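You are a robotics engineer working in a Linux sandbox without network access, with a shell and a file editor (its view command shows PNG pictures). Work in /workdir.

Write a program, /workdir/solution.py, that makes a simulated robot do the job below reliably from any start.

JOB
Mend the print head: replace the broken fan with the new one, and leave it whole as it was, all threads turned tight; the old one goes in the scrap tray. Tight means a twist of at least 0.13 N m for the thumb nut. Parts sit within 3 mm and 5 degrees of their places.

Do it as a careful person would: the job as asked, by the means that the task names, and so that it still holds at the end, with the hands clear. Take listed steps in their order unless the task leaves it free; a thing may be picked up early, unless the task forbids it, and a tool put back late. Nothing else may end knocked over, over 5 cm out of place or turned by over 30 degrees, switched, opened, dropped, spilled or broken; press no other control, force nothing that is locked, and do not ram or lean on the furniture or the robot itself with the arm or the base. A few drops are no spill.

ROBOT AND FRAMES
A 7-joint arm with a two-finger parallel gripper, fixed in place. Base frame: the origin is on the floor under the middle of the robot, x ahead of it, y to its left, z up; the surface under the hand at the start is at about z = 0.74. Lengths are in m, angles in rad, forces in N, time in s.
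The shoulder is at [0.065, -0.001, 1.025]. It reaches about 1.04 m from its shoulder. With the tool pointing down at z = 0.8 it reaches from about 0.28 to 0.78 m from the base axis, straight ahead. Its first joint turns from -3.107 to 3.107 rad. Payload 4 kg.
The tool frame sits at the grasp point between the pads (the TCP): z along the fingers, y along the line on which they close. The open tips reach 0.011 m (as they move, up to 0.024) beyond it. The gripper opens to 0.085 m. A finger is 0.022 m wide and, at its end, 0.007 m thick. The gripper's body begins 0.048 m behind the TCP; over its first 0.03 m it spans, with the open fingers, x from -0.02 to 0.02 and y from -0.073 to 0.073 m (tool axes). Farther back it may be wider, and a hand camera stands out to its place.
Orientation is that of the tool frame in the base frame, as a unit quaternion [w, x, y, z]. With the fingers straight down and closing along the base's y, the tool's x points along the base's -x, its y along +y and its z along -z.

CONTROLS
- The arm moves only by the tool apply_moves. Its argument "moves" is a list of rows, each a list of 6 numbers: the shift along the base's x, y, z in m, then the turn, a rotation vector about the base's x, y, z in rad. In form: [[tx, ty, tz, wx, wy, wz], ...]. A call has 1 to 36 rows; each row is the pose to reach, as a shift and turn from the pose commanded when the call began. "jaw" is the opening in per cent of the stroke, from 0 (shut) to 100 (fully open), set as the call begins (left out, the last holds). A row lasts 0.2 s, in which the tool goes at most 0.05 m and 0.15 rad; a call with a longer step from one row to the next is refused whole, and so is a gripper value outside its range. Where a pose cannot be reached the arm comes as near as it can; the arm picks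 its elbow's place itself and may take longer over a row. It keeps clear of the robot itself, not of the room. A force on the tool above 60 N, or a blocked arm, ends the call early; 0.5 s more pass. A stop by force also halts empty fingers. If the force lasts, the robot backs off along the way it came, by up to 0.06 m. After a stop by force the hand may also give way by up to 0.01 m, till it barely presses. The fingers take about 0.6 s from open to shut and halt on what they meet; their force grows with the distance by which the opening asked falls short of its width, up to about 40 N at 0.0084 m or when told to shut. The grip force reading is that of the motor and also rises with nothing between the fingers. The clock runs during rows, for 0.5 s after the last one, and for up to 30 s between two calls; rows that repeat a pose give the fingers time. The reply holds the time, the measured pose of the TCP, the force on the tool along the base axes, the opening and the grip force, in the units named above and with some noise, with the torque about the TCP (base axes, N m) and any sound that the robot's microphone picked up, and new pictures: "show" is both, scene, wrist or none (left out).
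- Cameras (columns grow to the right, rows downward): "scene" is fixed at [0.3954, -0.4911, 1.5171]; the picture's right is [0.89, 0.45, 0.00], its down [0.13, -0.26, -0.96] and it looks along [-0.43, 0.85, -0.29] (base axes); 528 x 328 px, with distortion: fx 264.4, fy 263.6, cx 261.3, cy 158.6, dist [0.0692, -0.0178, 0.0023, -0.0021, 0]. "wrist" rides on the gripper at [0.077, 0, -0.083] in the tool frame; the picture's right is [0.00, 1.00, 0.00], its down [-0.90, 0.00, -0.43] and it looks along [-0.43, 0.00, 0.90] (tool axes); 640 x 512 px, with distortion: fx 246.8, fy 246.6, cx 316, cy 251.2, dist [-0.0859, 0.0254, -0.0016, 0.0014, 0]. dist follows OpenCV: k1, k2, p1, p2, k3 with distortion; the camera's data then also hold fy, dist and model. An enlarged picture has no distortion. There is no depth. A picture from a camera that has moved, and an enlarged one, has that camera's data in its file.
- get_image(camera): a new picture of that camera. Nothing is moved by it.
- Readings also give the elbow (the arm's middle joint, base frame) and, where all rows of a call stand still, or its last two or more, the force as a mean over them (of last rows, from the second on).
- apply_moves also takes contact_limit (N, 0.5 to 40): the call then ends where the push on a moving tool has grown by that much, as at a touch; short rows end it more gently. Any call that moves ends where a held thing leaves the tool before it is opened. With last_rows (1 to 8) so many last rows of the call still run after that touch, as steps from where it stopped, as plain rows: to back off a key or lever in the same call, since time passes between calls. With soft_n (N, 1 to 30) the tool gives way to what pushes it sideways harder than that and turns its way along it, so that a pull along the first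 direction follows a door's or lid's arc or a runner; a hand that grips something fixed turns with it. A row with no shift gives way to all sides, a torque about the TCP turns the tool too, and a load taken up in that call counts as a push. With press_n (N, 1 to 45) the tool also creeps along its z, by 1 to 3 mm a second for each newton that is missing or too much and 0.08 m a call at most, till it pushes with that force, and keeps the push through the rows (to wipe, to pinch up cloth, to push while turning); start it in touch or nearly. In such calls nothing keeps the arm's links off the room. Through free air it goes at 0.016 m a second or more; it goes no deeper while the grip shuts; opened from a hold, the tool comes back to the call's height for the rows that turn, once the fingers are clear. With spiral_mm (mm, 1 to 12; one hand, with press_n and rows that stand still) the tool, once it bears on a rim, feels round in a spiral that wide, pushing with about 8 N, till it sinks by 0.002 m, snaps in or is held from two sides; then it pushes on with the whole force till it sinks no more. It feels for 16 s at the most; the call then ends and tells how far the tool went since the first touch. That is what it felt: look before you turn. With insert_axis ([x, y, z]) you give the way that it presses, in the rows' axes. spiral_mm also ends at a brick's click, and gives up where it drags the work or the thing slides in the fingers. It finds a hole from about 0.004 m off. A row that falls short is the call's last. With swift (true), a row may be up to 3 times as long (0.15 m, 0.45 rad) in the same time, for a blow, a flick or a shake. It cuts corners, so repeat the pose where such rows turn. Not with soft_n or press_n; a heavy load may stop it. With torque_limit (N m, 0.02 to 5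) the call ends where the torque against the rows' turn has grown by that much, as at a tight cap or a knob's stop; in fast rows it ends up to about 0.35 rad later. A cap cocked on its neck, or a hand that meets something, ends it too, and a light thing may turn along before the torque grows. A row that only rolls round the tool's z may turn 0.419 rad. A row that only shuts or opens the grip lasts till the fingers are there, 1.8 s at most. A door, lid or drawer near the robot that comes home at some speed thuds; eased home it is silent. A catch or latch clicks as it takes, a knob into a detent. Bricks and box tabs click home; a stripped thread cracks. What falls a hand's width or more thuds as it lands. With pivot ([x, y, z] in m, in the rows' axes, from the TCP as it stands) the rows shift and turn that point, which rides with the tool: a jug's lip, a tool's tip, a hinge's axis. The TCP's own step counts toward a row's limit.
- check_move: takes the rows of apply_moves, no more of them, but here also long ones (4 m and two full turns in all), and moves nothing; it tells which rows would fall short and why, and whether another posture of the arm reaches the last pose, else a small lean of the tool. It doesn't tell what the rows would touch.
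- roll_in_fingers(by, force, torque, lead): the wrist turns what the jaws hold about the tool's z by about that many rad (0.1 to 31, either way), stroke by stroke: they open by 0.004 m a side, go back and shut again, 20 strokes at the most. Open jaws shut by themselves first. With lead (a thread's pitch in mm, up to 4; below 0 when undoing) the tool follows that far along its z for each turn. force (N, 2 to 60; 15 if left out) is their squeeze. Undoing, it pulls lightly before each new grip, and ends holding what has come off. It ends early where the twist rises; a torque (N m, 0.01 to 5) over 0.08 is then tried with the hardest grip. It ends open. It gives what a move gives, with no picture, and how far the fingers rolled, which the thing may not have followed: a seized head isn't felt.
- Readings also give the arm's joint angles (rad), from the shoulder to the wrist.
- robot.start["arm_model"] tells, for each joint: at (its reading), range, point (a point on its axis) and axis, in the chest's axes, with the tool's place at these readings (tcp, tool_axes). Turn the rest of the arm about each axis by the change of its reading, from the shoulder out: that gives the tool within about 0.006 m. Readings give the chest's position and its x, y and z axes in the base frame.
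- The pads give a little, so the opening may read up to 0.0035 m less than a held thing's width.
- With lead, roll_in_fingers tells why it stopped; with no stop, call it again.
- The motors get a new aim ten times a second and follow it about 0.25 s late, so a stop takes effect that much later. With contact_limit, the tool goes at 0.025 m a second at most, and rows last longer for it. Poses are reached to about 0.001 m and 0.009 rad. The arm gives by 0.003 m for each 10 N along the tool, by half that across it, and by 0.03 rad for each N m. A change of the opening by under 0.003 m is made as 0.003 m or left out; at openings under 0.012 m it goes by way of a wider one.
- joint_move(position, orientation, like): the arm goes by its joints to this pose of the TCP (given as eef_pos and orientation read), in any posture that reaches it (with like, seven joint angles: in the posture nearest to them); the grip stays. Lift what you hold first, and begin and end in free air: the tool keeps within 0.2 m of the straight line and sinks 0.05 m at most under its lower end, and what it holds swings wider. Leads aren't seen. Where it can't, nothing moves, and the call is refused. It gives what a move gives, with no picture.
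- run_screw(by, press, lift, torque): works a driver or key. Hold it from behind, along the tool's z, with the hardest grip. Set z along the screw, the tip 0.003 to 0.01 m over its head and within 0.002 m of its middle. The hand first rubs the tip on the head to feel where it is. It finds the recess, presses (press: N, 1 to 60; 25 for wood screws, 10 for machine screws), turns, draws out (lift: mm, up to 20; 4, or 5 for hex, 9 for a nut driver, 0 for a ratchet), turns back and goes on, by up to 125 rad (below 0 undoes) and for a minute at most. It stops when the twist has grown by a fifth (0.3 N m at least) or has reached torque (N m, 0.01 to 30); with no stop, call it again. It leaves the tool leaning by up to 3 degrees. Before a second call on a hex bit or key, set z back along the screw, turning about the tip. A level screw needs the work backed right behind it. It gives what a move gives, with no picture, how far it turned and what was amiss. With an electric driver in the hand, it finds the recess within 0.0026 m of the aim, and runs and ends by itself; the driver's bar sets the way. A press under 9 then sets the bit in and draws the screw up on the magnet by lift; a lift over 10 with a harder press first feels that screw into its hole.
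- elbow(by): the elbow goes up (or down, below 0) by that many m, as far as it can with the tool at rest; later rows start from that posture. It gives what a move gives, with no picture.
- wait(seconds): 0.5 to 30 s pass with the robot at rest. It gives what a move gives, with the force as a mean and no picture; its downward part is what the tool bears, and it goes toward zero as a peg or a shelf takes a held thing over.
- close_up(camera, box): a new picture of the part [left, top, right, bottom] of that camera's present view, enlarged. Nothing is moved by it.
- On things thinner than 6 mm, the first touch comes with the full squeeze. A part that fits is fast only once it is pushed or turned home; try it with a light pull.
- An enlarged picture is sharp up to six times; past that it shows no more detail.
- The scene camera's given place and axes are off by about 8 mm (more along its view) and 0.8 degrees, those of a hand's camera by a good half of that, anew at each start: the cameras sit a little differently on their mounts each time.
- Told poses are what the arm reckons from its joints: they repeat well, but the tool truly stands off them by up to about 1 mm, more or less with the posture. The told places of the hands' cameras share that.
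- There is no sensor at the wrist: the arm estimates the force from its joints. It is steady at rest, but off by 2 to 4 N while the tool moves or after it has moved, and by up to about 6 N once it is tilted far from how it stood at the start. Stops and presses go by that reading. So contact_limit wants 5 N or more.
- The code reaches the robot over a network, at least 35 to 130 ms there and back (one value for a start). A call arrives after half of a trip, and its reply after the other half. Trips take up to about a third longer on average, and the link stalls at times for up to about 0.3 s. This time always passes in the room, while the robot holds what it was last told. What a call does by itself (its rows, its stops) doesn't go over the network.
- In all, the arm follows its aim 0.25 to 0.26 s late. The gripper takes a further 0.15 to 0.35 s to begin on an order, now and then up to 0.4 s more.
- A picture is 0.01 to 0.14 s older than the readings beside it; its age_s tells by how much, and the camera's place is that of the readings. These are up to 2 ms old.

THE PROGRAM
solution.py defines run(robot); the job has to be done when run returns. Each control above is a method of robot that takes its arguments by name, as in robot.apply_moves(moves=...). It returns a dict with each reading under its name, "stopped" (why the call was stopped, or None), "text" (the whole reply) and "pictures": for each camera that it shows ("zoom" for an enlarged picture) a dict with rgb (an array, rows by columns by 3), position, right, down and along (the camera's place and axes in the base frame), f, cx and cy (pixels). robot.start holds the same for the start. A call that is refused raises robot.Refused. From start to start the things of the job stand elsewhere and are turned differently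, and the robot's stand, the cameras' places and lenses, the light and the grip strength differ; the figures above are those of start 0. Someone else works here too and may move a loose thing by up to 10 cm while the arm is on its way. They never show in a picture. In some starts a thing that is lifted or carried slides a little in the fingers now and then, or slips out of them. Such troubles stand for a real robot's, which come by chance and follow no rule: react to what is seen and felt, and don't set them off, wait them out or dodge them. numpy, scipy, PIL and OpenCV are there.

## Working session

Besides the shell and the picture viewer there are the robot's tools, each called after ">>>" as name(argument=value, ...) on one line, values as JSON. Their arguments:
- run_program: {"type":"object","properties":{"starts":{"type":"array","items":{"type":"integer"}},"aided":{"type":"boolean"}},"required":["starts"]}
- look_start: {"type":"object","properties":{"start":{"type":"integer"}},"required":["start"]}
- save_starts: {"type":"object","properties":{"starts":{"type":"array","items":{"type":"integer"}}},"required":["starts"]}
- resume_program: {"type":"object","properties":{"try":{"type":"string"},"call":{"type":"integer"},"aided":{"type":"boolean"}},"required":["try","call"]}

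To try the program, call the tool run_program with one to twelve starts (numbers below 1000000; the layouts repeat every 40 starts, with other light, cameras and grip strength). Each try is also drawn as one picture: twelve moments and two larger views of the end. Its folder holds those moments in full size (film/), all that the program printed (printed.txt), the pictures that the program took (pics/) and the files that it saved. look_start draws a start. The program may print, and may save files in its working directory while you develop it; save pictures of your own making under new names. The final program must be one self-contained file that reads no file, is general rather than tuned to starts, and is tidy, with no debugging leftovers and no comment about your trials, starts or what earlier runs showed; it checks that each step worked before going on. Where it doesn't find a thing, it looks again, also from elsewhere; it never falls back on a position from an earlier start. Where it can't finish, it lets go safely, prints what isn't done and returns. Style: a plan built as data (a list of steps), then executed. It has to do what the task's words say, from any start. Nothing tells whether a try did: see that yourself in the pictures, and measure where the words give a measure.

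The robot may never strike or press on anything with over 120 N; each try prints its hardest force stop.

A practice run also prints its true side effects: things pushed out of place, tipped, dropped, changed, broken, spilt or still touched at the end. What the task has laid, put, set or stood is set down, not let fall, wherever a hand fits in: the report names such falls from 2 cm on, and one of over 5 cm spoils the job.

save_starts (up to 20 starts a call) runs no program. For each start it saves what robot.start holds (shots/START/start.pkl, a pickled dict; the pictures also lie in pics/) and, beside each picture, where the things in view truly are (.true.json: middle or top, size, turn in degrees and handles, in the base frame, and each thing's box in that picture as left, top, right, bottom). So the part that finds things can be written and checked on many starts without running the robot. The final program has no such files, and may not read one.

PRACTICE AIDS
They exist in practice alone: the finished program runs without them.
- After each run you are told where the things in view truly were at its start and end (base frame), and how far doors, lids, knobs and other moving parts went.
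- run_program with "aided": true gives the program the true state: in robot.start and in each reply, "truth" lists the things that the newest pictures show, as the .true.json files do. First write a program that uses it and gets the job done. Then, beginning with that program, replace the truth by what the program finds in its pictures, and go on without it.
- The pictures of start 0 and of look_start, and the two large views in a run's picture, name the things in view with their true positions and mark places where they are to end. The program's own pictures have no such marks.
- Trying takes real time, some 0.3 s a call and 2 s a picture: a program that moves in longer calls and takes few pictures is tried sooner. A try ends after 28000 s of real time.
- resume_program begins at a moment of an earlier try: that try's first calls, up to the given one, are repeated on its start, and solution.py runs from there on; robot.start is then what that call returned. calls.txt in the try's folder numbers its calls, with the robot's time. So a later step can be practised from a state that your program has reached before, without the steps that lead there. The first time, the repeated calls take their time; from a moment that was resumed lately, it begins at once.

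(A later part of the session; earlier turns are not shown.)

```bash
cd /workdir && cat src/b_arm.py
```

```text
# ------------------------------------------------------------------ motion

HOVER = 48 * MM


def pose_at(state):
    """The pose of a state: x, y, z, a yaw, and then a lean about the base's x and y."""
    return Pose(state[:3], rotation([*state[4:], 0]) @ rotation(UP * state[3]))


class Arm:
    """Moves the hand through states and keeps track of the commanded one."""

    def __init__(self, robot):
        self.robot = robot
        model = robot.start["arm_model"]
        shoulder, elbow, wrist = np.array(model["point"])[[1, 3, 5]]
        self.shoulder = shoulder + robot.start["chest position"]
        self.links = np.linalg.norm([elbow - shoulder, wrist - elbow], axis=1)
        self.span = self.links.sum() - 0.02
        self.length = np.linalg.norm(model["tcp"] - wrist)
        self.adopt(robot.start)

    @property
    def hand(self):
        w, x, y, z = self.reading["orientation"]
        tool = Rotation.from_quat([x, y, z, w]).as_matrix()
        return Pose(self.reading["eef_pos"], tool * [-1, 1, -1])

    @property
    def width(self):
        return self.reading["grip_width"]

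    @property
    def joints(self):
        return self.reading["joint angles"]

    def adopt(self, reading):
        """Takes the measured pose of a reading for the commanded one."""
        self.reading = reading
        hand = self.hand
        self.aim = self.state(hand, self.easy_yaw(hand.p) + self.joints[6])

    def easy_yaw(self, point):
        """The hand's yaw at which the last joint is in the middle of its range."""
        x, y, _ = point - self.shoulder
        return np.arctan2(y, x) - np.pi

    def state(self, pose, yaw_near=None):
        lean = np.cross(UP, pose.R[:, 2]) / np.sinc(pose.tilt / np.pi)
        yaw_near = self.easy_yaw(pose.p) if yaw_near is None else yaw_near
        return np.r_[pose.p, nearest(pose.turned(-lean, pose.p).yaw, yaw_near), lean[:2]]

    def posture(self, pose):
        """For a pose with the elbow up: the arm's stretch; whether the wrist is well off its
        stops and off the straight position, in which it would flip; the last joint's angle."""
        wrist = pose(UP * self.length)
        (upper, fore), stretch = self.links, np.linalg.norm(wrist - self.shoulder)
        sag = np.arccos(min((fore ** 2 + stretch ** 2 - upper ** 2) / (2 * fore * stretch), 1))
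        slope = np.arccos((self.shoulder - wrist)[2] / stretch)
        R = Pose.of(yaw=self.easy_yaw(wrist), pitch=slope - sag).R.T @ pose.R
        supple = abs(np.arctan2(R[1, 2], -R[0, 2])) < 2.0 and np.cos(2.0) < R[2, 2] < np.cos(0.22)
        return stretch, supple, np.arctan2(-R[2, 1], R[2, 0])

    def reaches(self, pose):
        """Whether the hand gets to a pose and can back off from it."""
        for place in (pose, pose.backed(HOVER)):
            stretch, supple, twist = self.posture(place)
            turn = self.state(place)[3] - self.easy_yaw(place.p)
            if not (0.28 < stretch < self.span and supple
                    and abs(nearest(twist, turn)) < 2.6 and abs(turn) < 2.9):
                return False
        return True

    def eased(self, state):
        """A state with no more of its lean than the wrist can follow."""
        for share in np.linspace(1, 0, 21):
            result = np.r_[state[:4], state[4:] * share]
            if self.posture(pose_at(result))[1]:
                break
        return result

    def leaned(self, pose, pivot):
        """The pose, leaned about a point toward the robot as far as the arm's reach needs."""
        axis = np.cross(pose.p - self.shoulder, UP)
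        for angle in np.arange(0, 0.8, 0.02):
            result = pose.turned(axis / np.linalg.norm(axis) * angle, pivot)
            if self.posture(result)[0] < self.span:
                return result
        raise Trouble("a place is out of reach")

    def send(self, states, opening=None, **options):
        """Runs one row for each state. Returns why the call was stopped, or None."""
        origin = pose_at(self.aim)
        rows = []
        for pose in map(pose_at, states):
            turn = Rotation.from_matrix(pose.R @ origin.R.T).as_rotvec()
            rows.append(np.r_[pose.p - origin.p, turn].round(6).tolist())
        if opening is not None:
            options["jaw"] = min(100.0, opening / 0.085 * 100)
        self.reading = self.robot.apply_moves(moves=rows, **options)
        self.aim = np.array(states[-1])
        if self.reading["stopped"]:
            self.adopt(self.reading)
        return self.reading["stopped"]

    def move(self, states, opening=None, **options):
        """Runs rows that nothing should hinder. Returns how far off the last the hand is."""
        stopped = self.send(states, opening, **options)
        error = self.state(self.hand, self.aim[3]) - self.aim
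        if stopped or np.linalg.norm(error[:3]) > 8 * MM or abs(error[3:]).max() > 0.08:
            self.adopt(self.reading)
            raise Trouble(stopped or "the arm fell short")
        return error

    def fly(self, waypoints, step=0.04, **options):
        """Goes through free air from state to state, then trims the commanded one."""
        states, last = [], self.aim
        for goal in waypoints:
            change = goal - last
            turn = abs(change[3]) + np.linalg.norm(change[4:])
            rows = max(np.linalg.norm(change[:3]) / step, turn / 0.14)
            if rows > 1e-3:
                states += list(np.linspace(last, goal, int(np.ceil(rows)) + 1)[1:])
                last = goal
        states.append(last)
        calls = int(np.ceil(max(len(states) / 36, np.ptp(states, axis=0)[3:].sum() / 2.4)))
        for part in np.array_split(states, calls):
            error = self.move(part, **options)
        self.aim = self.aim + error * (0.8 if np.linalg.norm(error[:3]) > 1.2 * MM else 0.4)

    def shift(self, vector):
        self.fly([self.aim + np.r_[vector, 0, 0, 0]], step=0.015)

    def settle(self, pose):
        """Goes to a nearby pose as exactly as the joints allow."""
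        for _ in range(4):
            self.fly([self.state(pose, self.aim[3])], step=0.005, contact_limit=12)
            if apart(self.hand.p, pose.p) < 0.4 * MM and abs(self.hand.p[2] - pose.p[2]) < 0.8 * MM:
                break

    def feel(self, shift, force, step=0.004):
        """Moves slowly until the shift is made or something resists. Tells if it did."""
        start, length = self.aim, np.linalg.norm(shift)
        way = np.r_[shift, 0, 0, 0] / length
        states = np.linspace(start, start + way * length, int(np.ceil(length / step)) + 1)
        stopped = self.send([*states[1:], states[-1]], contact_limit=force) or ""
        if "left the tool" in stopped:
            raise Trouble(stopped)
        gone = (self.hand.p - start[:3]) @ way[:3]
        lagging = not stopped and gone < length - 2.5 * MM
        if lagging:
            stopped = self.send([start + way * gone], contact_limit=force) or ""
        if "row's line" in stopped:
            self.aim = start + way * gone
        return lagging or bool(stopped)

    def jaw(self, opening):
        self.send([self.aim] * 2, opening)

    def tug(self):
        """Pulls a little at what the fingers grip. Tells if it stayed where it was."""
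        start, height = self.aim, self.hand.p[2]
        self.move([np.r_[start[:2], height + 2.2 * MM, start[3:]]] * 2)
        risen = self.hand.p[2] - height
        self.move([start])
        return risen < 0.8 * MM

    def feel_for_hole(self):
        self.adopt(self.robot.apply_moves(moves=[[0] * 6] * 3, press_n=6, spiral_mm=3))

    def keep_elbow_up(self):
        if abs(self.joints[2]) > 0.45:
            self.adopt(self.robot.elbow(by=0.4))

    def unflip(self):
        """If the wrist has flipped over, turns it back in free air."""
        if self.joints[5] > 0:
            return
        bearing = min(self.easy_yaw(self.hand.p) + np.pi, 1.0)
        free = np.r_[self.shoulder[:2], BENCH_HEIGHT + 0.3] + 0.48 * direction(bearing)
        self.fly([self.aim + [0, 0, 0.1, 0, 0, 0]])
        self.fly([np.r_[free, self.aim[3] - self.joints[6] / 2, 0, 0]])
        x, y, z, w = Rotation.from_euler("yz", [np.pi, self.easy_yaw(free)]).as_quat()
        self.adopt(self.robot.joint_move(position=free.tolist(), orientation=[w, x, y, z],
                                         like=[bearing, 0.5, 0, 1.3, 0, 1.3, 0]))


class Eye:
    """The wrist camera with the correction of its mount."""

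    def __init__(self, robot, arm):
        self.robot, self.arm = robot, arm
        self.mount = np.zeros(6)
        self.first = View(robot.start["pictures"]["wrist"], self.mount, [])
        self.first_hand = arm.hand

    def view(self, picture, blockers):
        hand = (self.arm.hand, hand_boxes(self.arm.width))
        return View(picture, self.mount, [hand, *blockers])

    def wide(self, blockers=()):
        return self.view(self.robot.get_image(camera="wrist")["pictures"]["wrist"], blockers)

    def zoom(self, point, radius, blockers=()):
        """An enlarged picture of what lies within a radius of a point."""
        as_at_first = self.first_hand(self.arm.hand.local(point))
        size = self.first.size
        half = size / 2 * np.clip(2.2 * radius * self.first.scale(as_at_first) / size[1], 0.17, 1)
        middle = np.clip(self.first.project(as_at_first), half, size - half)
        box = [int(edge) for edge in np.r_[middle - half, middle + half]]
        return self.view(self.robot.close_up(camera="wrist", box=box)["pictures"]["zoom"], blockers)

    def calibrate(self, sightings, head):
        """Fits the mount and the head's pose to pairs (told camera, head as the camera saw it)."""
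        marks = np.array([[20, 20, 70], [-20, -20, 70], [0, 0, 20]]) * MM
        level = Pose.of(*head.p[:2], BENCH_HEIGHT, head.yaw)
        doubts = np.array([6, 6, 6, 12, 12, 12, 50, 50, 2, 2, 2, 100])

        def misses(x):
            truth = level.nudged(x[6:] * MM)(marks)
            return np.array([(told.nudged(x[:6] * MM) * seen)(marks) - truth
                             for told, seen in sightings]).ravel() / MM

        x = least_squares(lambda x: np.r_[misses(x) / 0.4, x / doubts], np.zeros(12)).x
        self.mount = x[:6] * MM
        return level.nudged(x[6:] * MM), abs(misses(x)).max() * MM


class Bench:
    """A plan of the bench round the head, made from wide pictures.

    Its layers tell how far a place is from anything but bare mat (room), from the mat's
    rim (inland), and from what may stand beside or behind the mat (headway).
    """

    CELL = 0.004

    def __init__(self, head, views, shoulder):
        self.head = head
        self.axis = spread(0.7, self.CELL)
        local = grid(self.axis, self.axis)
        self.points = head(local)
        off_board = np.max(abs(local - HEAD.centre)[:, :2] - [0.075, 0.083], axis=1)
        border = (off_board > 0.02) & (off_board < 0.05)
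        self.mat = np.median(np.vstack([
            view.colours(view.project(self.points[border & view.sees(self.points)]))
            for view in views]), axis=0)
        bare = np.any([self.shows_mat(view, self.points) & view.sees(self.points)
                       for view in views], axis=0)
        square = (len(self.axis), -1)
        labels, _ = ndimage.label(ndimage.median_filter(bare.reshape(square), 3))
        counts = np.bincount(labels.ravel()[border], minlength=2)
        self.bare = labels == counts[1:].argmax() + 1
        land = ndimage.binary_fill_holes(self.bare | (off_board < 0.03).reshape(square))
        toward_robot = head.local(shoulder)[:2] / apart(shoulder, head.p)
        airy = np.any([ndimage.shift(land, k * toward_robot, order=0) for k in range(0, 100, 4)], 0)
        self.room, self.inland, self.headway = (self.depth(m) for m in (self.bare, land, airy))

    def depth(self, region):
        """How far each cell lies inside a region; negative outside it."""
        return (ndimage.distance_transform_edt(region)
                - ndimage.distance_transform_edt(~region)) * self.CELL

    def shows_mat(self, view, points):
        change = view.colours(view.project(points)) - self.mat
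        brightness = change.mean(1)
        hue = np.linalg.norm(change - brightness[:, None], axis=1)
        return (hue < 0.13) & (brightness > -0.7) & (brightness < 0.6)

    def read(self, layer, points):
        cells = np.round((self.head.local(points)[..., :2] - self.axis[0]) / self.CELL)
        i, j = np.clip(cells, 0, len(self.axis) - 1).astype(int).T
        return layer[i, j]

    def halves(self):
        """The middles of the two halves of the bare mat, the one with the head first."""
        points = self.points[self.bare.ravel()]
        order = np.argsort(apart(points, self.head.p))
        return [np.median(half, axis=0) for half in np.array_split(points[order], 2)]
```

```bash
cd /workdir && sed -n 1,450p src/c_job.py
```

```text
# --------------------------------------------------------------- the parts

STUD_TOP = 70.7 * MM
THREAD_START = 67.3 * MM
STROKE = np.radians(80)
STROKE_LEAD = 0.8 * MM * STROKE / (2 * np.pi)
NUT_RIDGES = 10
JAW_SLACK = 8 * MM
PITCHES = np.arange(-8, 15) / 10
SURE = 0.6

# A way to grip a part: the frame between the pads, with y along their closing; the width there;
# points of the face that a pad bears on; how far the fingertips go past the frame; the level in
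# the part that they stay over, if any; and whether the part can go on the studs when gripped so.
Hold = namedtuple("Hold", "frame width face bite flange proper")
Grasp = namedtuple("Grasp", "hand hold")


def holds(height, size, bite, turns, flange=None, roll=0.0, proper=True):
    length, width, depth = np.array(size) * MM
    face = grid(np.linspace(-0.5, 0.5, 11) * length, [0], np.linspace(-0.5, 0.5, 3) * depth)
    return [Hold(Pose.of(0, 0, height * MM, turn, 0, roll), width, face, bite * MM,
                 flange and flange * MM, proper) for turn in turns]


SIDES = QUARTER * np.arange(4)
NUT_HOLDS = [*holds(8.5, (0, 19.4, 9), 6.5, np.arange(24) * np.pi / 12),
             *holds(6.5, (9, 13, 9), 6.5, [0], roll=QUARTER, proper=False),
             *holds(6.5, (9, 13, 9), 6.5, [0], roll=-QUARTER, proper=False)]
GUARD_HOLDS = [*holds(10.3, (0, 14.5, 11), 5, SIDES + QUARTER / 2, flange=5.3),
               *holds(2, (44, 50.8, 0), 6, SIDES, proper=False)]
FAN_HOLDS = holds(7.5, (44, 50, 11), 5.5, SIDES)
# Ways to shift a grasp, across the fingers and upward, where its usual place is cramped.
LEEWAYS = grid([0, -5 * MM, 5 * MM], [0], [0, 3 * MM, 6 * MM])
NUT_OPENING = NUT_HOLDS[0].width + JAW_SLACK


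class Part:
    """A loose thing: how it is gripped, where it belongs, and where it was last seen.

    turn is the hand's yaw to the head while it takes the part off or puts it on.
    """

    def __init__(self, name, shape, boxes, ways=(), turn=0.0, seat=(0, 0, 0)):
        self.name, self.shape, self.boxes, self.holds, self.turn = name, shape, boxes, ways, turn
        self.seat = Pose.of(*np.array(seat) * MM)
        self.corners = np.vstack([piece.corners for piece in shape.pieces])
        self.pose = None
        self.missing, self.tumbled, self.balked = True, False, False

    def place(self, pose):
        self.pose, self.missing = pose, False
        self.tumbled = pose.tilt > 0.15

    def lose(self, pose):
        self.pose, self.missing, self.tumbled = pose, True, True

    def bottom(self, pose):
        return pose(self.corners)[:, 2].min()


class Scene:
    """What is known of the bench, the head and the loose parts."""

    def __init__(self):
        self.head = self.bench = None
        self.held = self.hold = self.grip = None
        self.parts = {part.name: part for part in (
            Part("front nut", NUT, NUT_BOXES, NUT_HOLDS, QUARTER, (-20, -20, 63)),
            Part("rear nut", NUT, NUT_BOXES, NUT_HOLDS, QUARTER, (20, 20, 63)),
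            Part("guard", GUARD, GUARD_BOXES, GUARD_HOLDS, QUARTER / 2, (0, 0, 59)),
            Part("broken fan", OLD_FAN, FAN_BOXES, FAN_HOLDS, QUARTER, (0, 0, 44)),
            Part("new fan", NEW_FAN, FAN_BOXES, FAN_HOLDS, QUARTER, (0, 0, 44)),
            Part("scrap tray", TRAY, TRAY_BOXES))}
        self.tray = self.parts["scrap tray"]

    def seat(self, part):
        return self.head * part.seat

    def lift(self, part):
        """How high a part stands over its seat."""
        return part.pose.p[2] - self.seat(part).p[2]

    def on_studs(self, part):
        return (part is not self.held and not part.missing and not part.tumbled
                and apart(part.pose.p, self.seat(part).p) < 3 * MM)

    def in_tray(self, part):
        if part is self.held or part.missing or self.tray.missing:
            return False
        corners = self.tray.pose.local(part.pose(part.corners))
        return (abs(corners) < np.array([62, 52, 30]) * MM).all()

    def others(self, part):
        return [other for other in self.parts.values()
                if other not in (part, self.held) and not other.missing]

    def solids(self, part=None):
        """Everything on the bench but a part, as poses with boxes."""
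        return [(self.head, HEAD_BOXES)] + [(other.pose, other.boxes) for other in self.others(part)]

    def headroom(self, points):
        """How far points have to rise to pass safely over everything."""
        skyline = np.full(len(points), self.head.p[2] + 33 * MM)
        for pose, boxes in self.solids():
            for corners in pose(box_points(boxes, 2)).reshape(-1, 8, 3):
                middle = corners.mean(0)
                aside = apart(points, middle) - apart(corners, middle).max() - 10 * MM
                skyline = np.maximum(skyline, corners[:, 2].max() + 10 * MM - aside.clip(0))
        return max(0.0, (skyline - points[:, 2]).max())

    def clearance(self, points, part, floor):
        """How near points come to anything but a part that rises over a floor."""
        distances = [self.bench.read(self.bench.headway, points) + 0.4 * (points[:, 2] - floor)]
        for pose, boxes in self.solids(part):
            tall = pose(box_points(boxes, 2))[:, 2].reshape(-1, 8).max(1) > floor + 2 * MM
            distances += list(gaps(boxes[tall], pose.local(points)))
        return np.min(distances)

    def rests(self, part, pose):
        """Whether a part at a pose would neither hang in the air nor be sunk in something."""
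        def gap(points):
            return min(points[:, 2].min() - self.head.p[2], *(
                gaps(boxes, other.local(points)).min() for other, boxes in self.solids(part)))

        return gap(pose(box_points(part.boxes))) < 4 * MM and gap(pose(part.corners)) > -4 * MM

    def landing(self, part, eye, point):
        """The first place on the line of sight to a point at which a part could rest."""
        line = np.linspace(point, eye, 300)
        feet = line - UP * part.shape.centre[2]
        solid = np.any([gaps(boxes, pose.local(feet)).min(0) < 0
                        for pose, boxes in self.solids(part)], axis=0)
        return line[np.flatnonzero(solid).max(initial=0)]

    def could_lie(self, part, eye, point):
        """Whether a point is on the bench, and the part's twin is not in line with it."""
        sight = (point - eye) / np.linalg.norm(point - eye)
        ring = point + 1.8 * part.shape.radius * np.array(
            [direction(k * np.pi / 8) for k in range(16)])
        on_bench = (self.bench.read(self.bench.inland, point) > 0
                    or self.bench.read(self.bench.bare, ring).mean() > 0.4)
        twins = [other.pose(other.shape.centre) for other in self.others(part)
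                 if other.boxes is part.boxes]
        return on_bench and all(np.linalg.norm(np.cross(twin - eye, sight)) > 0.8 * part.shape.radius
                                for twin in twins)

    def free_spot(self, part, elbow_room, shoulder, reach):
        """The bare place within reach that is nearest to the head and has room round a part."""
        bench = self.bench
        points, room = bench.points[bench.bare.ravel()], bench.room[bench.bare]
        for other in self.others(part):
            room = np.minimum(room, apart(points, other.pose.p) - 1.2 * other.shape.radius)
        lack = (part.shape.radius + elbow_room - room).clip(0)
        exposure = (0.09 - bench.inland[bench.bare]).clip(0)
        stretch = (apart(points, shoulder) - reach).clip(0)
        return points[np.argmin(apart(points, self.head.p) + 20 * (lack + stretch) + 3 * exposure)]


class Lookout(Scene):
    """Moves the hand over the bench and finds the things on it."""

    def __init__(self, robot):
        super().__init__()
        self.robot = robot
        self.arm = Arm(robot)
        self.eye = Eye(robot, self.arm)
        self.jaw_offsets = [0.0]

    def work_yaw(self, turn, period=np.pi):
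        """The easiest yaw of the hand that stands at that turn to the head."""
        return nearest(self.head.yaw + turn, self.arm.easy_yaw(self.head.p), period)

    def bulk(self, opening=None):
        """Points of the hand, and of what it holds, in the hand's frame."""
        points = [hand_points(self.arm.width), hand_points(opening or self.arm.width)]
        return np.vstack(points + ([self.grip(box_points(self.held.boxes))] if self.held else []))

    def travel(self, goal, opening=None):
        """Goes to a pose by a way that clears the head and whatever lies on the bench."""
        self.arm.unflip()
        self.arm.keep_elbow_up()
        start, end = self.arm.aim, self.arm.state(goal)
        count = max(apart(start[:3], end[:3]) / 0.024, abs(end - start)[3:].max() / 0.25)
        way = np.array([self.arm.eased(state) for state in np.linspace(start, end, 2 + int(count))])
        if self.head:
            bulk = self.bulk(opening)
            way[:, 2] += [self.headroom(pose_at(state)(bulk)) for state in way]
        self.arm.fly([*way, end], step=0.035 if self.held else 0.045, opening=opening)
        self.check_hold()

    def look_at(self, point, height, yaw=None, ahead=0.04, pitch=0.0):
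        """Goes to where the camera has a point in plain view."""
        yaw = self.arm.easy_yaw(point) if yaw is None else yaw
        pose = self.arm.leaned(Pose.of(*point, yaw, pitch) * Pose.of(ahead, 0, height), point)
        opening = None if self.held else 0.085
        if self.head:
            pose = pose.raised(self.headroom(pose(self.bulk(opening))))
        self.travel(pose, opening)

    def load(self):
        """The held part as something that blocks the camera's sight."""
        if not self.held:
            return []
        return [(self.arm.hand * self.grip, self.held.boxes + np.tile([-5 * MM, 5 * MM], 3))]

    def check_hold(self):
        if self.held and self.arm.width < self.hold.width / 3:
            raise Trouble(f"the {self.held.name} slipped out of the fingers")

    # ---- the head and the bench

    def sight_head(self, guess, slack):
        """The head's pose in an enlarged picture, or None, and that picture."""
        blockers = [(guess, HEAD_BOXES[2:]), (guess, STACK_BOXES)]
        view = self.eye.zoom(guess(HEAD.centre), HEAD.radius, blockers)
        turns = [guess.turned(UP * angle, guess.p) for angle in spread(3 * slack, 0.03)]
        start = seek(view, HEAD, turns, flat_grid(slack, search_step(HEAD) / 2))
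        match = fit([view], HEAD, start, STANDING)
        return (match.pose if match.share > SURE else None), view

    def find_head(self):
        """Sweeps the bench, keeping out from under the mast at the robot's left."""
        foot = np.r_[self.arm.shoulder[:2], BENCH_HEIGHT]
        points = [foot + reach * direction(bearing) for reach in (0.52, 0.6)
                  for bearing in (1.0, 0.5, 0.0, -0.5, -1.0)]
        for point in sorted(points, key=lambda point: apart(point, self.arm.hand.p)):
            self.look_at(point, 0.34)
            view = self.eye.wide()
            ground = np.median(view.image, axis=(0, 1))
            places = blobs(view, HEAD, BENCH_HEIGHT + HEAD.centre[2], ground)
            for guess in candidates(view, HEAD, places[:12])[:3]:
                self.head, _ = self.sight_head(guess, 0.012)
                if self.head:
                    self.look_at(self.head.p, 0.34)
                    self.bench = Bench(self.head, [view, self.eye.wide()], self.arm.shoulder)
                    return
        raise Failure("the print head is not to be found")

    def measure_head(self):
        """Looks at the head from all round, which tells its pose and the camera's mount."""
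        sightings = []
        for turn, height, ahead, pitch in ((0, 0.18, 0.03, 0), (1.5, 0.13, 0.03, 0),
                                           (0.8, 0.12, 0.05, 0), (0, 0.13, 0.02, 0.3),
                                           (-0.8, 0.12, 0.05, 0), (-1.5, 0.14, 0.04, -0.2)):
            for part in self.parts.values():
                if part.holds and part.name != "new fan":
                    part.place(self.seat(part))
            self.look_at(self.head.p, height, self.work_yaw(0, QUARTER) + turn, ahead, pitch)
            pose, view = self.sight_head(self.head, 0.014 if len(sightings) < 2 else 0.007)
            if pose:
                sightings.append((view.told, view.camera.inverse() * pose))
                self.head, error = self.eye.calibrate(sightings, pose)
        if len(sightings) < 5 or error > 1.2 * MM:
            raise Trouble("the views of the head do not agree")

    def map_bench(self, wanted=()):
        views = []
        for middle in self.bench.halves():
            self.look_at(middle, 0.3)
            views.append(self.eye.wide(self.load()))
            for part in wanted:
                if part.missing:
                    self.spot_upright(part, views[-1])
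        self.bench = Bench(self.head, views, self.arm.shoulder)

    def survey(self, *names):
        wanted = [self.parts[name] for name in names]
        self.map_bench(wanted)
        for part in wanted:
            self.find(part)

    # ---- parts whose place is roughly known

    def measure(self, part, guess, slack):
        """A part's pose near a guess from an enlarged picture, or None if it isn't there."""
        shape = part.shape
        centre = guess(shape.centre)
        blockers = self.load() + (self.solids(part) if part.tumbled else [])
        view = self.eye.zoom(centre, 1.3 * shape.radius + slack + 8 * MM, blockers)
        angles = headings(shape) - headings(shape)[len(headings(shape)) // 2]
        turns = [guess.turned(UP * angle, centre) for angle in angles]
        found = seek(view, shape, turns, flat_grid(slack, search_step(shape) / 2))
        match = best_fit(view, shape, [(1.0, guess), (0.9, found)], LYING)
        return match.pose if match.share > SURE else None

    def measure_on_studs(self, part):
        """The pose of a part that is on the studs, at whatever height, or None if it isn't."""
        shape = part.shape
        guess = Pose.of(*self.seat(part).p[:2], part.pose.p[2], part.pose.yaw)
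        view = self.eye.zoom(guess(shape.centre), 1.3 * shape.radius + 12 * MM)
        start = seek(view, shape, [guess], grid([0], [0], spread(6 * MM, MM)))
        match = fit([view], shape, start, SEATED if shape.symmetry else THREADED)
        return match.pose.upright() if match.share > SURE and match.pose.tilt < 0.1 else None

    def confirm(self, part, slack=9 * MM):
        """Measures a part afresh from where the hand is. Tells if it is still there."""
        seated = self.on_studs(part)
        pose = self.measure_on_studs(part) if seated else self.measure(part, part.pose, slack)
        if pose:
            part.place(pose)
        elif seated:
            part.lose(part.pose)
        else:
            part.missing = True
        return not part.missing

    def measure_grip(self):
        """Measures how the held part sits in the fingers. Tells if it could be made out."""
        shape, hand = self.held.shape, self.arm.hand
        guess, tips = hand * self.grip, hand([0, 0, -0.018])
        view = self.eye.zoom(guess(shape.centre) - UP * 3 * MM, 1.3 * shape.radius + 12 * MM)
        swings = spread(0.3, 0.06) if shape.symmetry else [0.0]
        spins = spread(0.12, 0.12) if shape is GUARD else [0.0]
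        poses = [guess.turned(guess.R[:, 2] * spin, guess.p).turned(hand.R[:, 1] * swing, tips)
                 for swing in swings for spin in spins]
        starts = [(1.0, guess)]
        for trust, slack in ((0.95, 0.0), (0.8, 6 * MM)):
            shifts = grid(spread(slack, 1.5 * MM), [0], np.arange(-12, 8) * MM) @ hand.R.T
            starts.append((trust, seek(view, shape, poses, shifts)))
        match = best_fit(view, shape, starts, HELD, hand.R)
        if match.share > SURE:
            self.grip = hand.inverse() * match.pose
            self.jaw_offsets.append(self.grip(shape.centre)[1])
        return match.share > SURE

    # ---- parts whose place is not known

    def places(self, part, view):
        """Places of a wide picture at which a part may be."""
        level = self.head.p[2] + part.shape.centre[2]
        places = blobs(view, part.shape, level, self.bench.mat)
        if part.tumbled:
            places = [self.landing(part, view.camera.p, place) for place in places]
        return [place for place in places if self.could_lie(part, view.camera.p, place)]

    def spot_upright(self, part, view):
        for guess in candidates(view, part.shape, self.places(part, view)[:24])[:3]:
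            pose = self.measure(part, guess, 6 * MM)
            if pose:
                part.place(pose)
                return

    def spot_tumbled(self, part, view):
        shape, places, glimpses = part.shape, self.places(part, view)[:24], []
        likely = [pose(shape.centre) for pose in candidates(view, shape, places)[:3]]
        likely += [place for place in places[:5]
                   if all(apart(place, other) > 0.3 * shape.radius for other in likely)]
        for place in likely:
            close = self.eye.zoom(place, 1.5 * shape.radius + 15 * MM, self.solids(part))
            glimpses.append((close, glimpse(close, shape, place)))
        for close, matches in sorted(glimpses, key=lambda entry: -entry[1][0].merit)[:3]:
            if part.missing and matches[0].share > 0.5:
                self.examine(part, close, [match.pose for match in matches])

    def examine(self, part, view, poses):
        """Tells from further views in which of the poses, and how high, a part lies."""
        shape, views = part.shape, [view]
        centre = poses[0](shape.centre)
        for turn in (-1.3, 1.3):
            self.look_at(centre, 0.08, self.arm.easy_yaw(centre) + turn, ahead=0)
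            views.append(self.eye.zoom(centre, 1.5 * shape.radius + 15 * MM, self.solids(part)))
        match = max(triangulate(views, shape, poses), key=lambda match: (
            match.merit * (1 if self.rests(part, match.pose) else 0.6)
            + 4 * (match.pose.tilt < 0.1)))
        centre = match.pose(shape.centre)
        if match.share > SURE and self.could_lie(part, centre + UP, centre):
            part.place(settled(match.pose, shape, self.head.p[2]))

    def lookouts(self, part):
        """Where to look for a part (point, height, turn), starting at its last place."""
        if part.pose is not None:
            for height, turn in ((0.22, 0), (0.17, 1.2)):
                yield np.r_[part.pose.p[:2], self.head.p[2]], height, turn
        for turn in (0, -1.2, 1.2):
            for middle in self.bench.halves():
                yield middle, 0.26, turn
            yield self.head.p, 0.17, turn

    def find(self, part):
        """Searches the bench for a part if it is missing."""
        for point, height, turn in self.lookouts(part):
            if not part.missing:
                return
            self.look_at(point, height, self.arm.easy_yaw(point) + turn)
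            view = self.eye.wide(self.load())
            if part.tumbled:
                self.spot_tumbled(part, view)
            else:
                self.spot_upright(part, view)
                part.tumbled = part.missing and part is not self.tray
        if part.missing:
            raise Failure(f"the {part.name} is not to be found")


class Handler(Lookout):
    """Picks parts up, however they lie, and sets them down."""

    def __init__(self, robot):
        super().__init__(robot)
        self.shunned = []

    def gripping(self, pose, hold, pitch=0.0):
        """The hand's pose for a hold on a part, with the fingers closing level or nearly so."""
        frame = pose * hold.frame
        roll = np.arcsin(np.clip(frame.R[2, 1], -1, 1))
        offset = Pose.of(0, -np.median(self.jaw_offsets), tip_depth(hold.width) - hold.bite)
        return Pose.of(*frame.p, frame.yaw, 0, roll) * Pose.of(pitch=pitch) * offset

    def drawbacks(self, part, hand, points, floor):
        """What speaks against a pose of the open hand at a part, apart from the pitch."""
        room = self.clearance(hand(points), part, floor)
        detour = abs(nearest(hand.yaw - self.work_yaw(part.turn), 0))
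        failures = sum(apart(hand.p, old.p) < 0.015 and np.trace(hand.R.T @ old.R) > 2.8
                       for old in self.shunned)
        return (np.interp(room / MM, [-4, 0, 1.5, 4, 15], [20, 6, 1.2, 0.3, 0])
                + 0.03 * detour + 1.5 * failures)

    def grasps(self, part):
        """The feasible grasps of a lying part, each with the cost of setting the part upright."""
        pose, floor = part.pose, part.bottom(part.pose)
        for hold in part.holds:
            square = self.gripping(pose, hold)
            if abs(square.R[2, 1]) > 0.45:
                continue
            ahead, aside, up = pose.R[:, 2] @ square.R
            lean = np.arctan2(ahead, up)
            points = hand_points(hold.width + JAW_SLACK)
            for pitch in (*PITCHES, np.clip(lean, PITCHES[0], PITCHES[-1])):
                hand = start = self.gripping(pose, hold, pitch)
                if hold.flange:
                    sunk = hold.flange - pose.local(hand(points))[:, 2].min()
                    hand = hand.shifted(pose.R[:, 2] * max(sunk, 0))
                hand = hand.raised(max(floor + 2 * MM - hand(points)[:, 2].min(), 0))
                shallow = np.linalg.norm(hand.p - start.p)
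                left = np.hypot(abs((lean - pitch + PITCHES + np.pi) % (2 * np.pi) - np.pi).min(), aside)
                regrip = not hold.proper or abs(lean - pitch) + abs(aside) > 0.1
                cost = 0.5 * regrip + 2 * left + 0.2 * abs(pitch) + abs(square.R[2, 1])
                for leeway in LEEWAYS if self.arm.reaches(hand) else ():
                    moved = hand.shifted(direction(hand.yaw) * leeway[0] + UP * leeway[2])
                    x, _, z = moved.local((pose * hold.frame)(hold.face)).T
                    if ((abs(x) < 8 * MM) & (z + tip_depth(hold.width) > 3.5 * MM)).any():
                        yield cost + 40 * (shallow + 2 * abs(leeway).sum()), Grasp(moved, hold)

    def best_grasp(self, part):
        if self.on_studs(part):
            yaw = self.work_yaw(part.turn)
            hold = part.holds[0]
```

```bash
cd /workdir && sed -n 450,870p src/c_job.py
```

```text
            hold = part.holds[0]
            pose = Pose.of(*part.pose.p, yaw - hold.frame.yaw)
            if part.shape.symmetry:
                pose = Pose.of(*pose.p, nearest(part.pose.yaw, pose.yaw, QUARTER))
            return Grasp(self.gripping(pose, hold), hold)
        best, least = None, 20.0
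        for cost, grasp in sorted(self.grasps(part), key=lambda entry: entry[0]):
            if cost < least:
                points = hand_points(grasp.hold.width + JAW_SLACK)
                cost += self.drawbacks(part, grasp.hand, points, part.bottom(part.pose))
            if cost < least:
                best, least = grasp, cost
        if best is None:
            raise Failure(f"the fingers cannot get at the {part.name}")
        return best

    def approach(self, part):
        """Brings the open hand over a part and measures it from there. Returns the grasp."""
        for _ in range(5):
            self.find(part)
            planned, hold = self.best_grasp(part)
            self.travel(planned.backed(HOVER), hold.width + JAW_SLACK)
            grip = part.pose.inverse() * planned
            if self.confirm(part):
                hand = part.pose * grip
                if apart(hand.p, planned.p) < 4 * MM and np.trace(hand.R.T @ planned.R) > 2.97:
                    return Grasp(hand, hold)
        raise Trouble(f"the {part.name} is not where it was seen")

    def straddle(self, part, hand):
        """Lowers the open fingers round a part."""
        self.shunned.append(hand)
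        self.arm.settle(hand.backed(0.02))
        touched = self.arm.feel(-hand.R[:, 2] * 0.02, 8, step=0.005)
        if touched and hand.local(self.arm.hand.p)[2] > 2.5 * MM:
            if part.tumbled:
                part.lose(part.pose)
            raise Trouble(f"the fingers met something on the way to the {part.name}")
        self.shunned.pop()

    def pick_up(self, part):
        hand, hold = self.approach(part)
        if part.shape is NUT and self.on_studs(part):
            self.unscrew(part)
            return
        height = 0.01 + (STUD_TOP - self.head.local(part.pose.p)[2] if self.on_studs(part) else 0)
        self.straddle(part, hand)
        self.arm.jaw(0)
        for _ in range(2):
            if self.arm.width > hold.width + MM:
                # The part is wedged askew; it rights itself when the jaws let it.
                self.arm.jaw(self.arm.width + 4 * MM)
                self.arm.jaw(0)
        self.held, self.hold, self.grip = part, hold, self.arm.hand.inverse() * part.pose
        if abs(self.arm.width - hold.width) > 3 * MM or self.arm.feel(UP * max(height, 0.01), 20):
            self.shunned.append(hand)
            self.let_go(part.pose)
            part.lose(part.pose)
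            raise Trouble(f"the {part.name} did not come up in the fingers")
        self.check_hold()

    def well_held(self):
        """Whether the held part is gripped the way it has to be for the studs."""
        return self.hold.proper and self.grip.tilt < 0.12

    def take(self, part):
        """Gets a part squarely into the hand, setting it down and gripping it anew as needed."""
        for _ in range(5):
            if self.held is not part:
                self.pick_up(part)
            if self.well_held():
                return
            self.park()
        raise Trouble(f"the {part.name} does not come upright")

    def let_go(self, pose):
        """Opens the fingers and draws them off the held part, which is at the pose."""
        part, self.held = self.held, None
        if pose.tilt < (0.5 if part.shape.symmetry else 0.2):
            part.place(Pose.of(*pose(part.shape.centre)[:2], part.bottom(pose), pose.yaw))
        else:
            part.lose(pose)
        self.arm.jaw(max(self.arm.width, self.hold.width) + JAW_SLACK)
        self.arm.shift(self.arm.hand.R[:, 2] * HOVER)

    def putting(self, point):
        """The hand's pose that brings the held part down on a point as upright as can be."""
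        part, best, least = self.held, None, np.inf
        points = hand_points(self.hold.width + JAW_SLACK)
        level = np.clip(-np.arctan2(self.grip.R[0, 2], self.grip.R[2, 2]), PITCHES[0], PITCHES[-1])
        for pitch in (level, *PITCHES):
            for turn in spread(2.1, 0.3):
                hand = Pose.of(yaw=self.work_yaw(part.turn) + turn, pitch=pitch)
                pose = hand * self.grip
                lowest = min(part.bottom(pose), hand(points)[:, 2].min() - MM)
                hand = hand.shifted(point - [*pose(part.shape.centre)[:2], lowest])
                cost = 2 * pose.tilt + 0.1 * abs(pitch) + 40 * (part.bottom(pose) - lowest)
                if cost < least and self.arm.reaches(hand):
                    cost += self.drawbacks(part, hand, points, point[2])
                    if cost < least:
                        best, least = hand, cost
        if best is None:
            raise Failure(f"the place for the {part.name} is out of reach")
        return best

    def lower(self, hand, height):
        """Lowers the hand from a height over a pose until it bears. Returns how high it stayed."""
        if not self.arm.feel(-UP * (height + 4 * MM), 6, step=0.003):
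            self.arm.feel(-UP * 5 * MM, 6, step=0.002)
        self.check_hold()
        return self.arm.hand.p[2] - hand.p[2]

    def set_down(self, point):
        self.measure_grip()
        hand = self.putting(point)
        self.travel(hand.raised(0.02))
        stayed = self.lower(hand, 0.02)
        if stayed > 0.013:
            self.shunned.append(hand)
            raise Trouble(f"something is in the way of the {self.held.name}")
        # The squeeze is eased first: a part that has ridden up between the pads slides down them.
        self.arm.jaw(self.arm.width)
        pose = hand * self.grip
        self.let_go(pose.raised(point[2] - self.held.bottom(pose)))

    def park(self):
        """Sets the held part down on a bare place of the mat."""
        part = self.held
        for _ in range(3):
            point = self.free_spot(part, 0.032 if self.well_held() else 0.06,
                                   self.arm.shoulder, self.arm.span - 0.03)
            self.travel(self.putting(point).raised(0.055))
            view = self.eye.wide(self.load())
            patch = flat_grid(part.shape.radius + 0.01, 3 * MM)
            patch = point + patch[apart(patch, 0) < patch.max()]
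            if (view.sees(patch) & ~self.bench.shows_mat(view, patch)).mean() < 0.06:
                break
            self.map_bench()
        self.set_down(point)
        if not part.missing:
            self.confirm(part)

    def over_studs(self, part, height, yaw):
        """Lowers the held part toward a height on the studs until it bears on something.

        Returns how high over that it stayed.
        """
        seat = self.seat(part)
        drop = STUD_TOP + 6 * MM - height
        pose = Pose.of(*seat.p[:2], self.head.p[2] + height, yaw + self.grip.yaw)
        if part.shape.symmetry:
            pose = Pose.of(*pose.p, nearest(seat.yaw, pose.yaw, QUARTER))
        self.travel((pose * self.grip.inverse()).raised(drop + 8 * MM))
        if not self.measure_grip() or not self.well_held():
            self.park()
            raise Trouble(f"the {part.name} has shifted in the fingers")
        hand = pose * self.grip.inverse()
        self.arm.settle(hand.raised(drop))
        return hand, self.lower(hand, drop)

    # ---- the threads

    def around(self, nut, yaw, lift):
        """The hand's state with the fingers round a nut that is so far up its stud."""
        pose = Pose.of(*self.seat(nut).raised(lift).p, yaw)
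        return self.arm.state(self.gripping(pose, nut.holds[0]))

    def stroke_yaws(self):
        """The ends of the stroke in which the fingers clear the guard's knob."""
        middle = self.work_yaw(QUARTER / 2)
        return middle - STROKE / 2, middle + STROKE / 2

    def stroke(self, nut, yaw, lifts, shut, pull=0.0):
        """Shuts or opens the jaws, then turns the hand about a stud to a yaw."""
        yaws = np.linspace(self.arm.aim[3], yaw, 7)
        states = [self.around(nut, *row) for row in zip(yaws, np.linspace(*lifts, 7))]
        if np.linalg.norm((self.arm.aim - states[0])[:3]) < 0.3 * MM:
            del states[0]
        if pull:
            states.append(states[-1] + [0, 0, pull, 0, 0, 0])
        self.arm.move([self.arm.aim, *states], 0 if shut else NUT_OPENING)

    def engage(self, nut, yaw):
        """Puts the open fingers round a nut that was just measured on its stud."""
        lift = max(self.lift(nut), 0.0)
        hand = pose_at(self.around(nut, yaw, lift))
        self.travel(hand.raised(0.02), NUT_OPENING)
        self.straddle(nut, hand)
        return lift

    def unscrew(self, nut):
        """Turns a nut off its stud, with a light pull after each stroke, and lifts it."""
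        low, high = self.stroke_yaws()
        lift = self.engage(nut, low)
        for count in range(40):
            height = self.arm.hand.p[2]
            lifts = lift, max(lift, min(lift + STROKE_LEAD, 5.4 * MM))
            self.stroke(nut, high, lifts, shut=True, pull=2 * MM)
            lift = lifts[1]
            loose = self.arm.hand.p[2] - height > 1.3 * MM or (lift > 5.3 * MM and count % 3 == 0)
            if loose and not self.arm.feel(UP * 0.012, 12):
                self.held, self.hold = nut, nut.holds[0]
                self.grip = self.gripping(Pose.of(), self.hold).inverse()
                self.check_hold()
                return
            self.stroke(nut, low, (lift, lift), shut=False)
        raise Trouble(f"the {nut.name} does not come off")

    def start_thread(self, nut):
        """Sets the held nut on its stud so that the thread holds it."""
        _, stayed = self.over_studs(nut, THREAD_START, self.stroke_yaws()[1])
        if stayed > 0.8 * MM or nut.balked:
            self.arm.feel_for_hole()
        start = pose_at(self.arm.aim)
        turns = [start.turned(-UP * angle, self.seat(nut).p) for angle in np.linspace(0, STROKE, 12)]
        self.arm.move([self.arm.state(pose.raised(-0.8 * MM)) for pose in turns])
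        self.check_hold()
        nut.balked = not self.arm.tug()
        if nut.balked:
            raise Trouble(f"the {nut.name} does not catch the thread")
        self.let_go(self.seat(nut).raised(THREAD_START - nut.seat.p[2]))

    def run_down(self, nut):
        """Turns a nut down its stud until it is about to meet the guard."""
        low, high = self.stroke_yaws()
        lift = self.engage(nut, high)
        for _ in range(int(min(lift, 5 * MM) / STROKE_LEAD)):
            self.stroke(nut, low, (lift, lift - STROKE_LEAD), shut=True)
            lift -= STROKE_LEAD
            self.stroke(nut, high, (lift, lift), shut=False)
        self.arm.shift(UP * HOVER)
        nut.place(self.seat(nut).raised(lift))

    def wrench(self, nut):
        """One slow tightening stroke. Tells if the nut stood still all through it.

        The pads then ride over its ridges, which forces the jaws apart at even
        intervals and takes a twist well over the one asked for.
        """
        low, high = self.stroke_yaws()
        yaws, widths = np.linspace(high, low, 13), []
        self.arm.move([self.around(nut, high, 0)] * 2, 0)
        for yaw in yaws:
            self.arm.move([self.around(nut, yaw, 0)])
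            if abs(self.arm.width - nut.holds[0].width) > 3 * MM:
                raise Trouble(f"the fingers missed the {nut.name}")
            widths.append(self.arm.width)
        self.stroke(nut, high, (0, 0), shut=False)
        waves = np.c_[np.ones(len(yaws)), np.cos(NUT_RIDGES * yaws), np.sin(NUT_RIDGES * yaws)]
        ripple = waves @ np.linalg.lstsq(waves, widths, rcond=None)[0]
        return np.ptp(ripple) > 0.5 * MM and np.std(widths - ripple) < 0.6 * np.std(ripple)


# ----------------------------------------------------------------- the job

class Job(Handler):
    """The steps of the plan. Each goes on from whatever state the parts are in."""

    def put_aside(self, name):
        part = self.parts[name]
        for _ in range(4):
            if self.held is not part:
                self.find(part)
                if not part.tumbled and part.pose.p[2] < self.head.p[2] + 2 * MM:
                    return
                self.pick_up(part)
            self.park()
        raise Trouble(f"the {part.name} does not come to lie flat")

    def scrap(self, name):
        fan, tray = self.parts[name], self.tray
        if self.held is not fan:
            self.find(fan)
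        if not self.in_tray(fan):
            self.take(fan)
            for _ in range(4):
                self.find(tray)
                self.travel(self.putting(tray.pose([0, 0, 4 * MM])).raised(0.075))
                if self.confirm(tray, 0.018):
                    self.set_down(tray.pose([0, 0, 4 * MM]))
                    break
        self.check_scrap(fan)

    def check_scrap(self, fan):
        self.look_at(self.tray.pose.p, 0.11, ahead=0)
        if not self.confirm(self.tray, 0.018):
            self.find(self.tray)
        if self.held is fan or fan.missing or not self.confirm(fan) or not self.in_tray(fan):
            raise Trouble(f"the {fan.name} is not seen in the scrap tray")

    def mount(self, name):
        part = self.parts[name]
        if self.held is not part:
            self.find(part)
        if not self.on_studs(part) or self.lift(part) > 1.5 * MM:
            self.take(part)
            hand, stayed = self.over_studs(part, part.seat.p[2], self.work_yaw(part.turn))
            length = STUD_TOP - part.seat.p[2]
            if stayed > 0.6 * length:
                self.arm.feel_for_hole()
                stayed = self.lower(hand, self.arm.hand.p[2] - hand.p[2])
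            if stayed > 0.6 * length:
                raise Trouble(f"the {part.name} does not go on the studs")
            self.let_go((hand * self.grip).upright())
        else:
            self.approach(part)
        if not self.confirm(part) or abs(self.lift(part)) > 1.5 * MM:
            raise Trouble(f"the {part.name} does not sit flat on the head")

    def screw_on(self, name):
        nut = self.parts[name]
        if self.held is not nut:
            self.find(nut)
        if not self.on_studs(nut):
            self.take(nut)
            self.start_thread(nut)
        self.approach(nut)
        while self.on_studs(nut) and self.lift(nut) > 1.5 * MM:
            before = self.lift(nut)
            self.run_down(nut)
            self.approach(nut)
            if self.on_studs(nut) and self.lift(nut) > max(before - 1.5 * MM, 1.5 * MM):
                self.unscrew(nut)
        if not self.on_studs(nut):
            raise Trouble(f"the {nut.name} did not run down its stud")

    def tighten(self, name):
        nut = self.parts[name]
        self.screw_on(name)
        self.engage(nut, self.stroke_yaws()[1])
        if not any(self.wrench(nut) for _ in range(16)):
            raise Trouble(f"the {nut.name} does not get tight")
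        self.arm.shift(UP * HOVER)

    def inspect(self, *names):
        self.look_at(self.seat(self.parts["guard"]).p, 0.07, self.work_yaw(-QUARTER / 2), ahead=0)
        for part in (self.parts[name] for name in names):
            if not self.confirm(part) or abs(self.lift(part)) > 1.5 * MM:
                raise Failure(f"the {part.name} is not seen in its place")

    def withdraw(self):
        self.look_at(self.head.p, 0.22, ahead=0.08)

    def recover(self):
        """Notes a lost part and draws the hand clear, leaving behind what sticks on the studs."""
        if self.held and self.arm.width < self.hold.width / 3:
            self.held.lose(self.arm.hand * self.grip)
            self.held = None
        elif not self.held and self.arm.reading["finger_force"] > 5:
            self.arm.jaw(self.arm.width + JAW_SLACK)
        if self.arm.feel(self.arm.hand.R[:, 2] * 0.02, 15) and self.held:
            pose = self.arm.hand * self.grip
            if apart(pose.p, self.seat(self.held).p) < 3 * MM:
                self.let_go(pose)

    def give_up(self):
        """Sets down what the hand holds and takes the hand away."""
        self.recover()
        if self.held:
            self.park()
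        if self.head:
            self.withdraw()


Step = namedtuple("Step", "what action arguments")

PLAN = [
    Step("find the print head", Job.find_head, ()),
    Step("measure the print head", Job.measure_head, ()),
    Step("find the scrap tray and the new fan", Job.survey, ("scrap tray", "new fan")),
    Step("take off the front thumb nut", Job.put_aside, ("front nut",)),
    Step("take off the rear thumb nut", Job.put_aside, ("rear nut",)),
    Step("take off the fan guard", Job.put_aside, ("guard",)),
    Step("put the broken fan in the scrap tray", Job.scrap, ("broken fan",)),
    Step("put the new fan on the studs", Job.mount, ("new fan",)),
    Step("put the fan guard back", Job.mount, ("guard",)),
    Step("screw on the front thumb nut", Job.screw_on, ("front nut",)),
    Step("screw on the rear thumb nut", Job.screw_on, ("rear nut",)),
    Step("tighten the front thumb nut", Job.tighten, ("front nut",)),
    Step("tighten the rear thumb nut", Job.tighten, ("rear nut",)),
    Step("check that the broken fan is in the tray", Job.scrap, ("broken fan",)),
    Step("check the print head", Job.inspect, ("front nut", "rear nut")),
    Step("take the hand away", Job.withdraw, ()),
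]
ATTEMPTS = 8


def perform(job, step):
    for attempt in range(ATTEMPTS):
        try:
            if attempt:
                job.recover()
            return step.action(job, *step.arguments)
        except (Trouble, job.robot.Refused) as trouble:
            print(f"{step.what}: {trouble}")
    raise Failure("every attempt failed")


def run(robot):
    job = Job(robot)
    for index, step in enumerate(PLAN):
        try:
            perform(job, step)
        except Failure as failure:
            print(f"Stopped: {failure}.")
            print("Not done: " + "; ".join(left.what for left in PLAN[index:]) + ".")
            try:
                job.give_up()
            except (Trouble, Failure, robot.Refused) as trouble:
                print(f"The hand could not be cleared: {trouble}.")
            return
    print("The print head is mended.")
```

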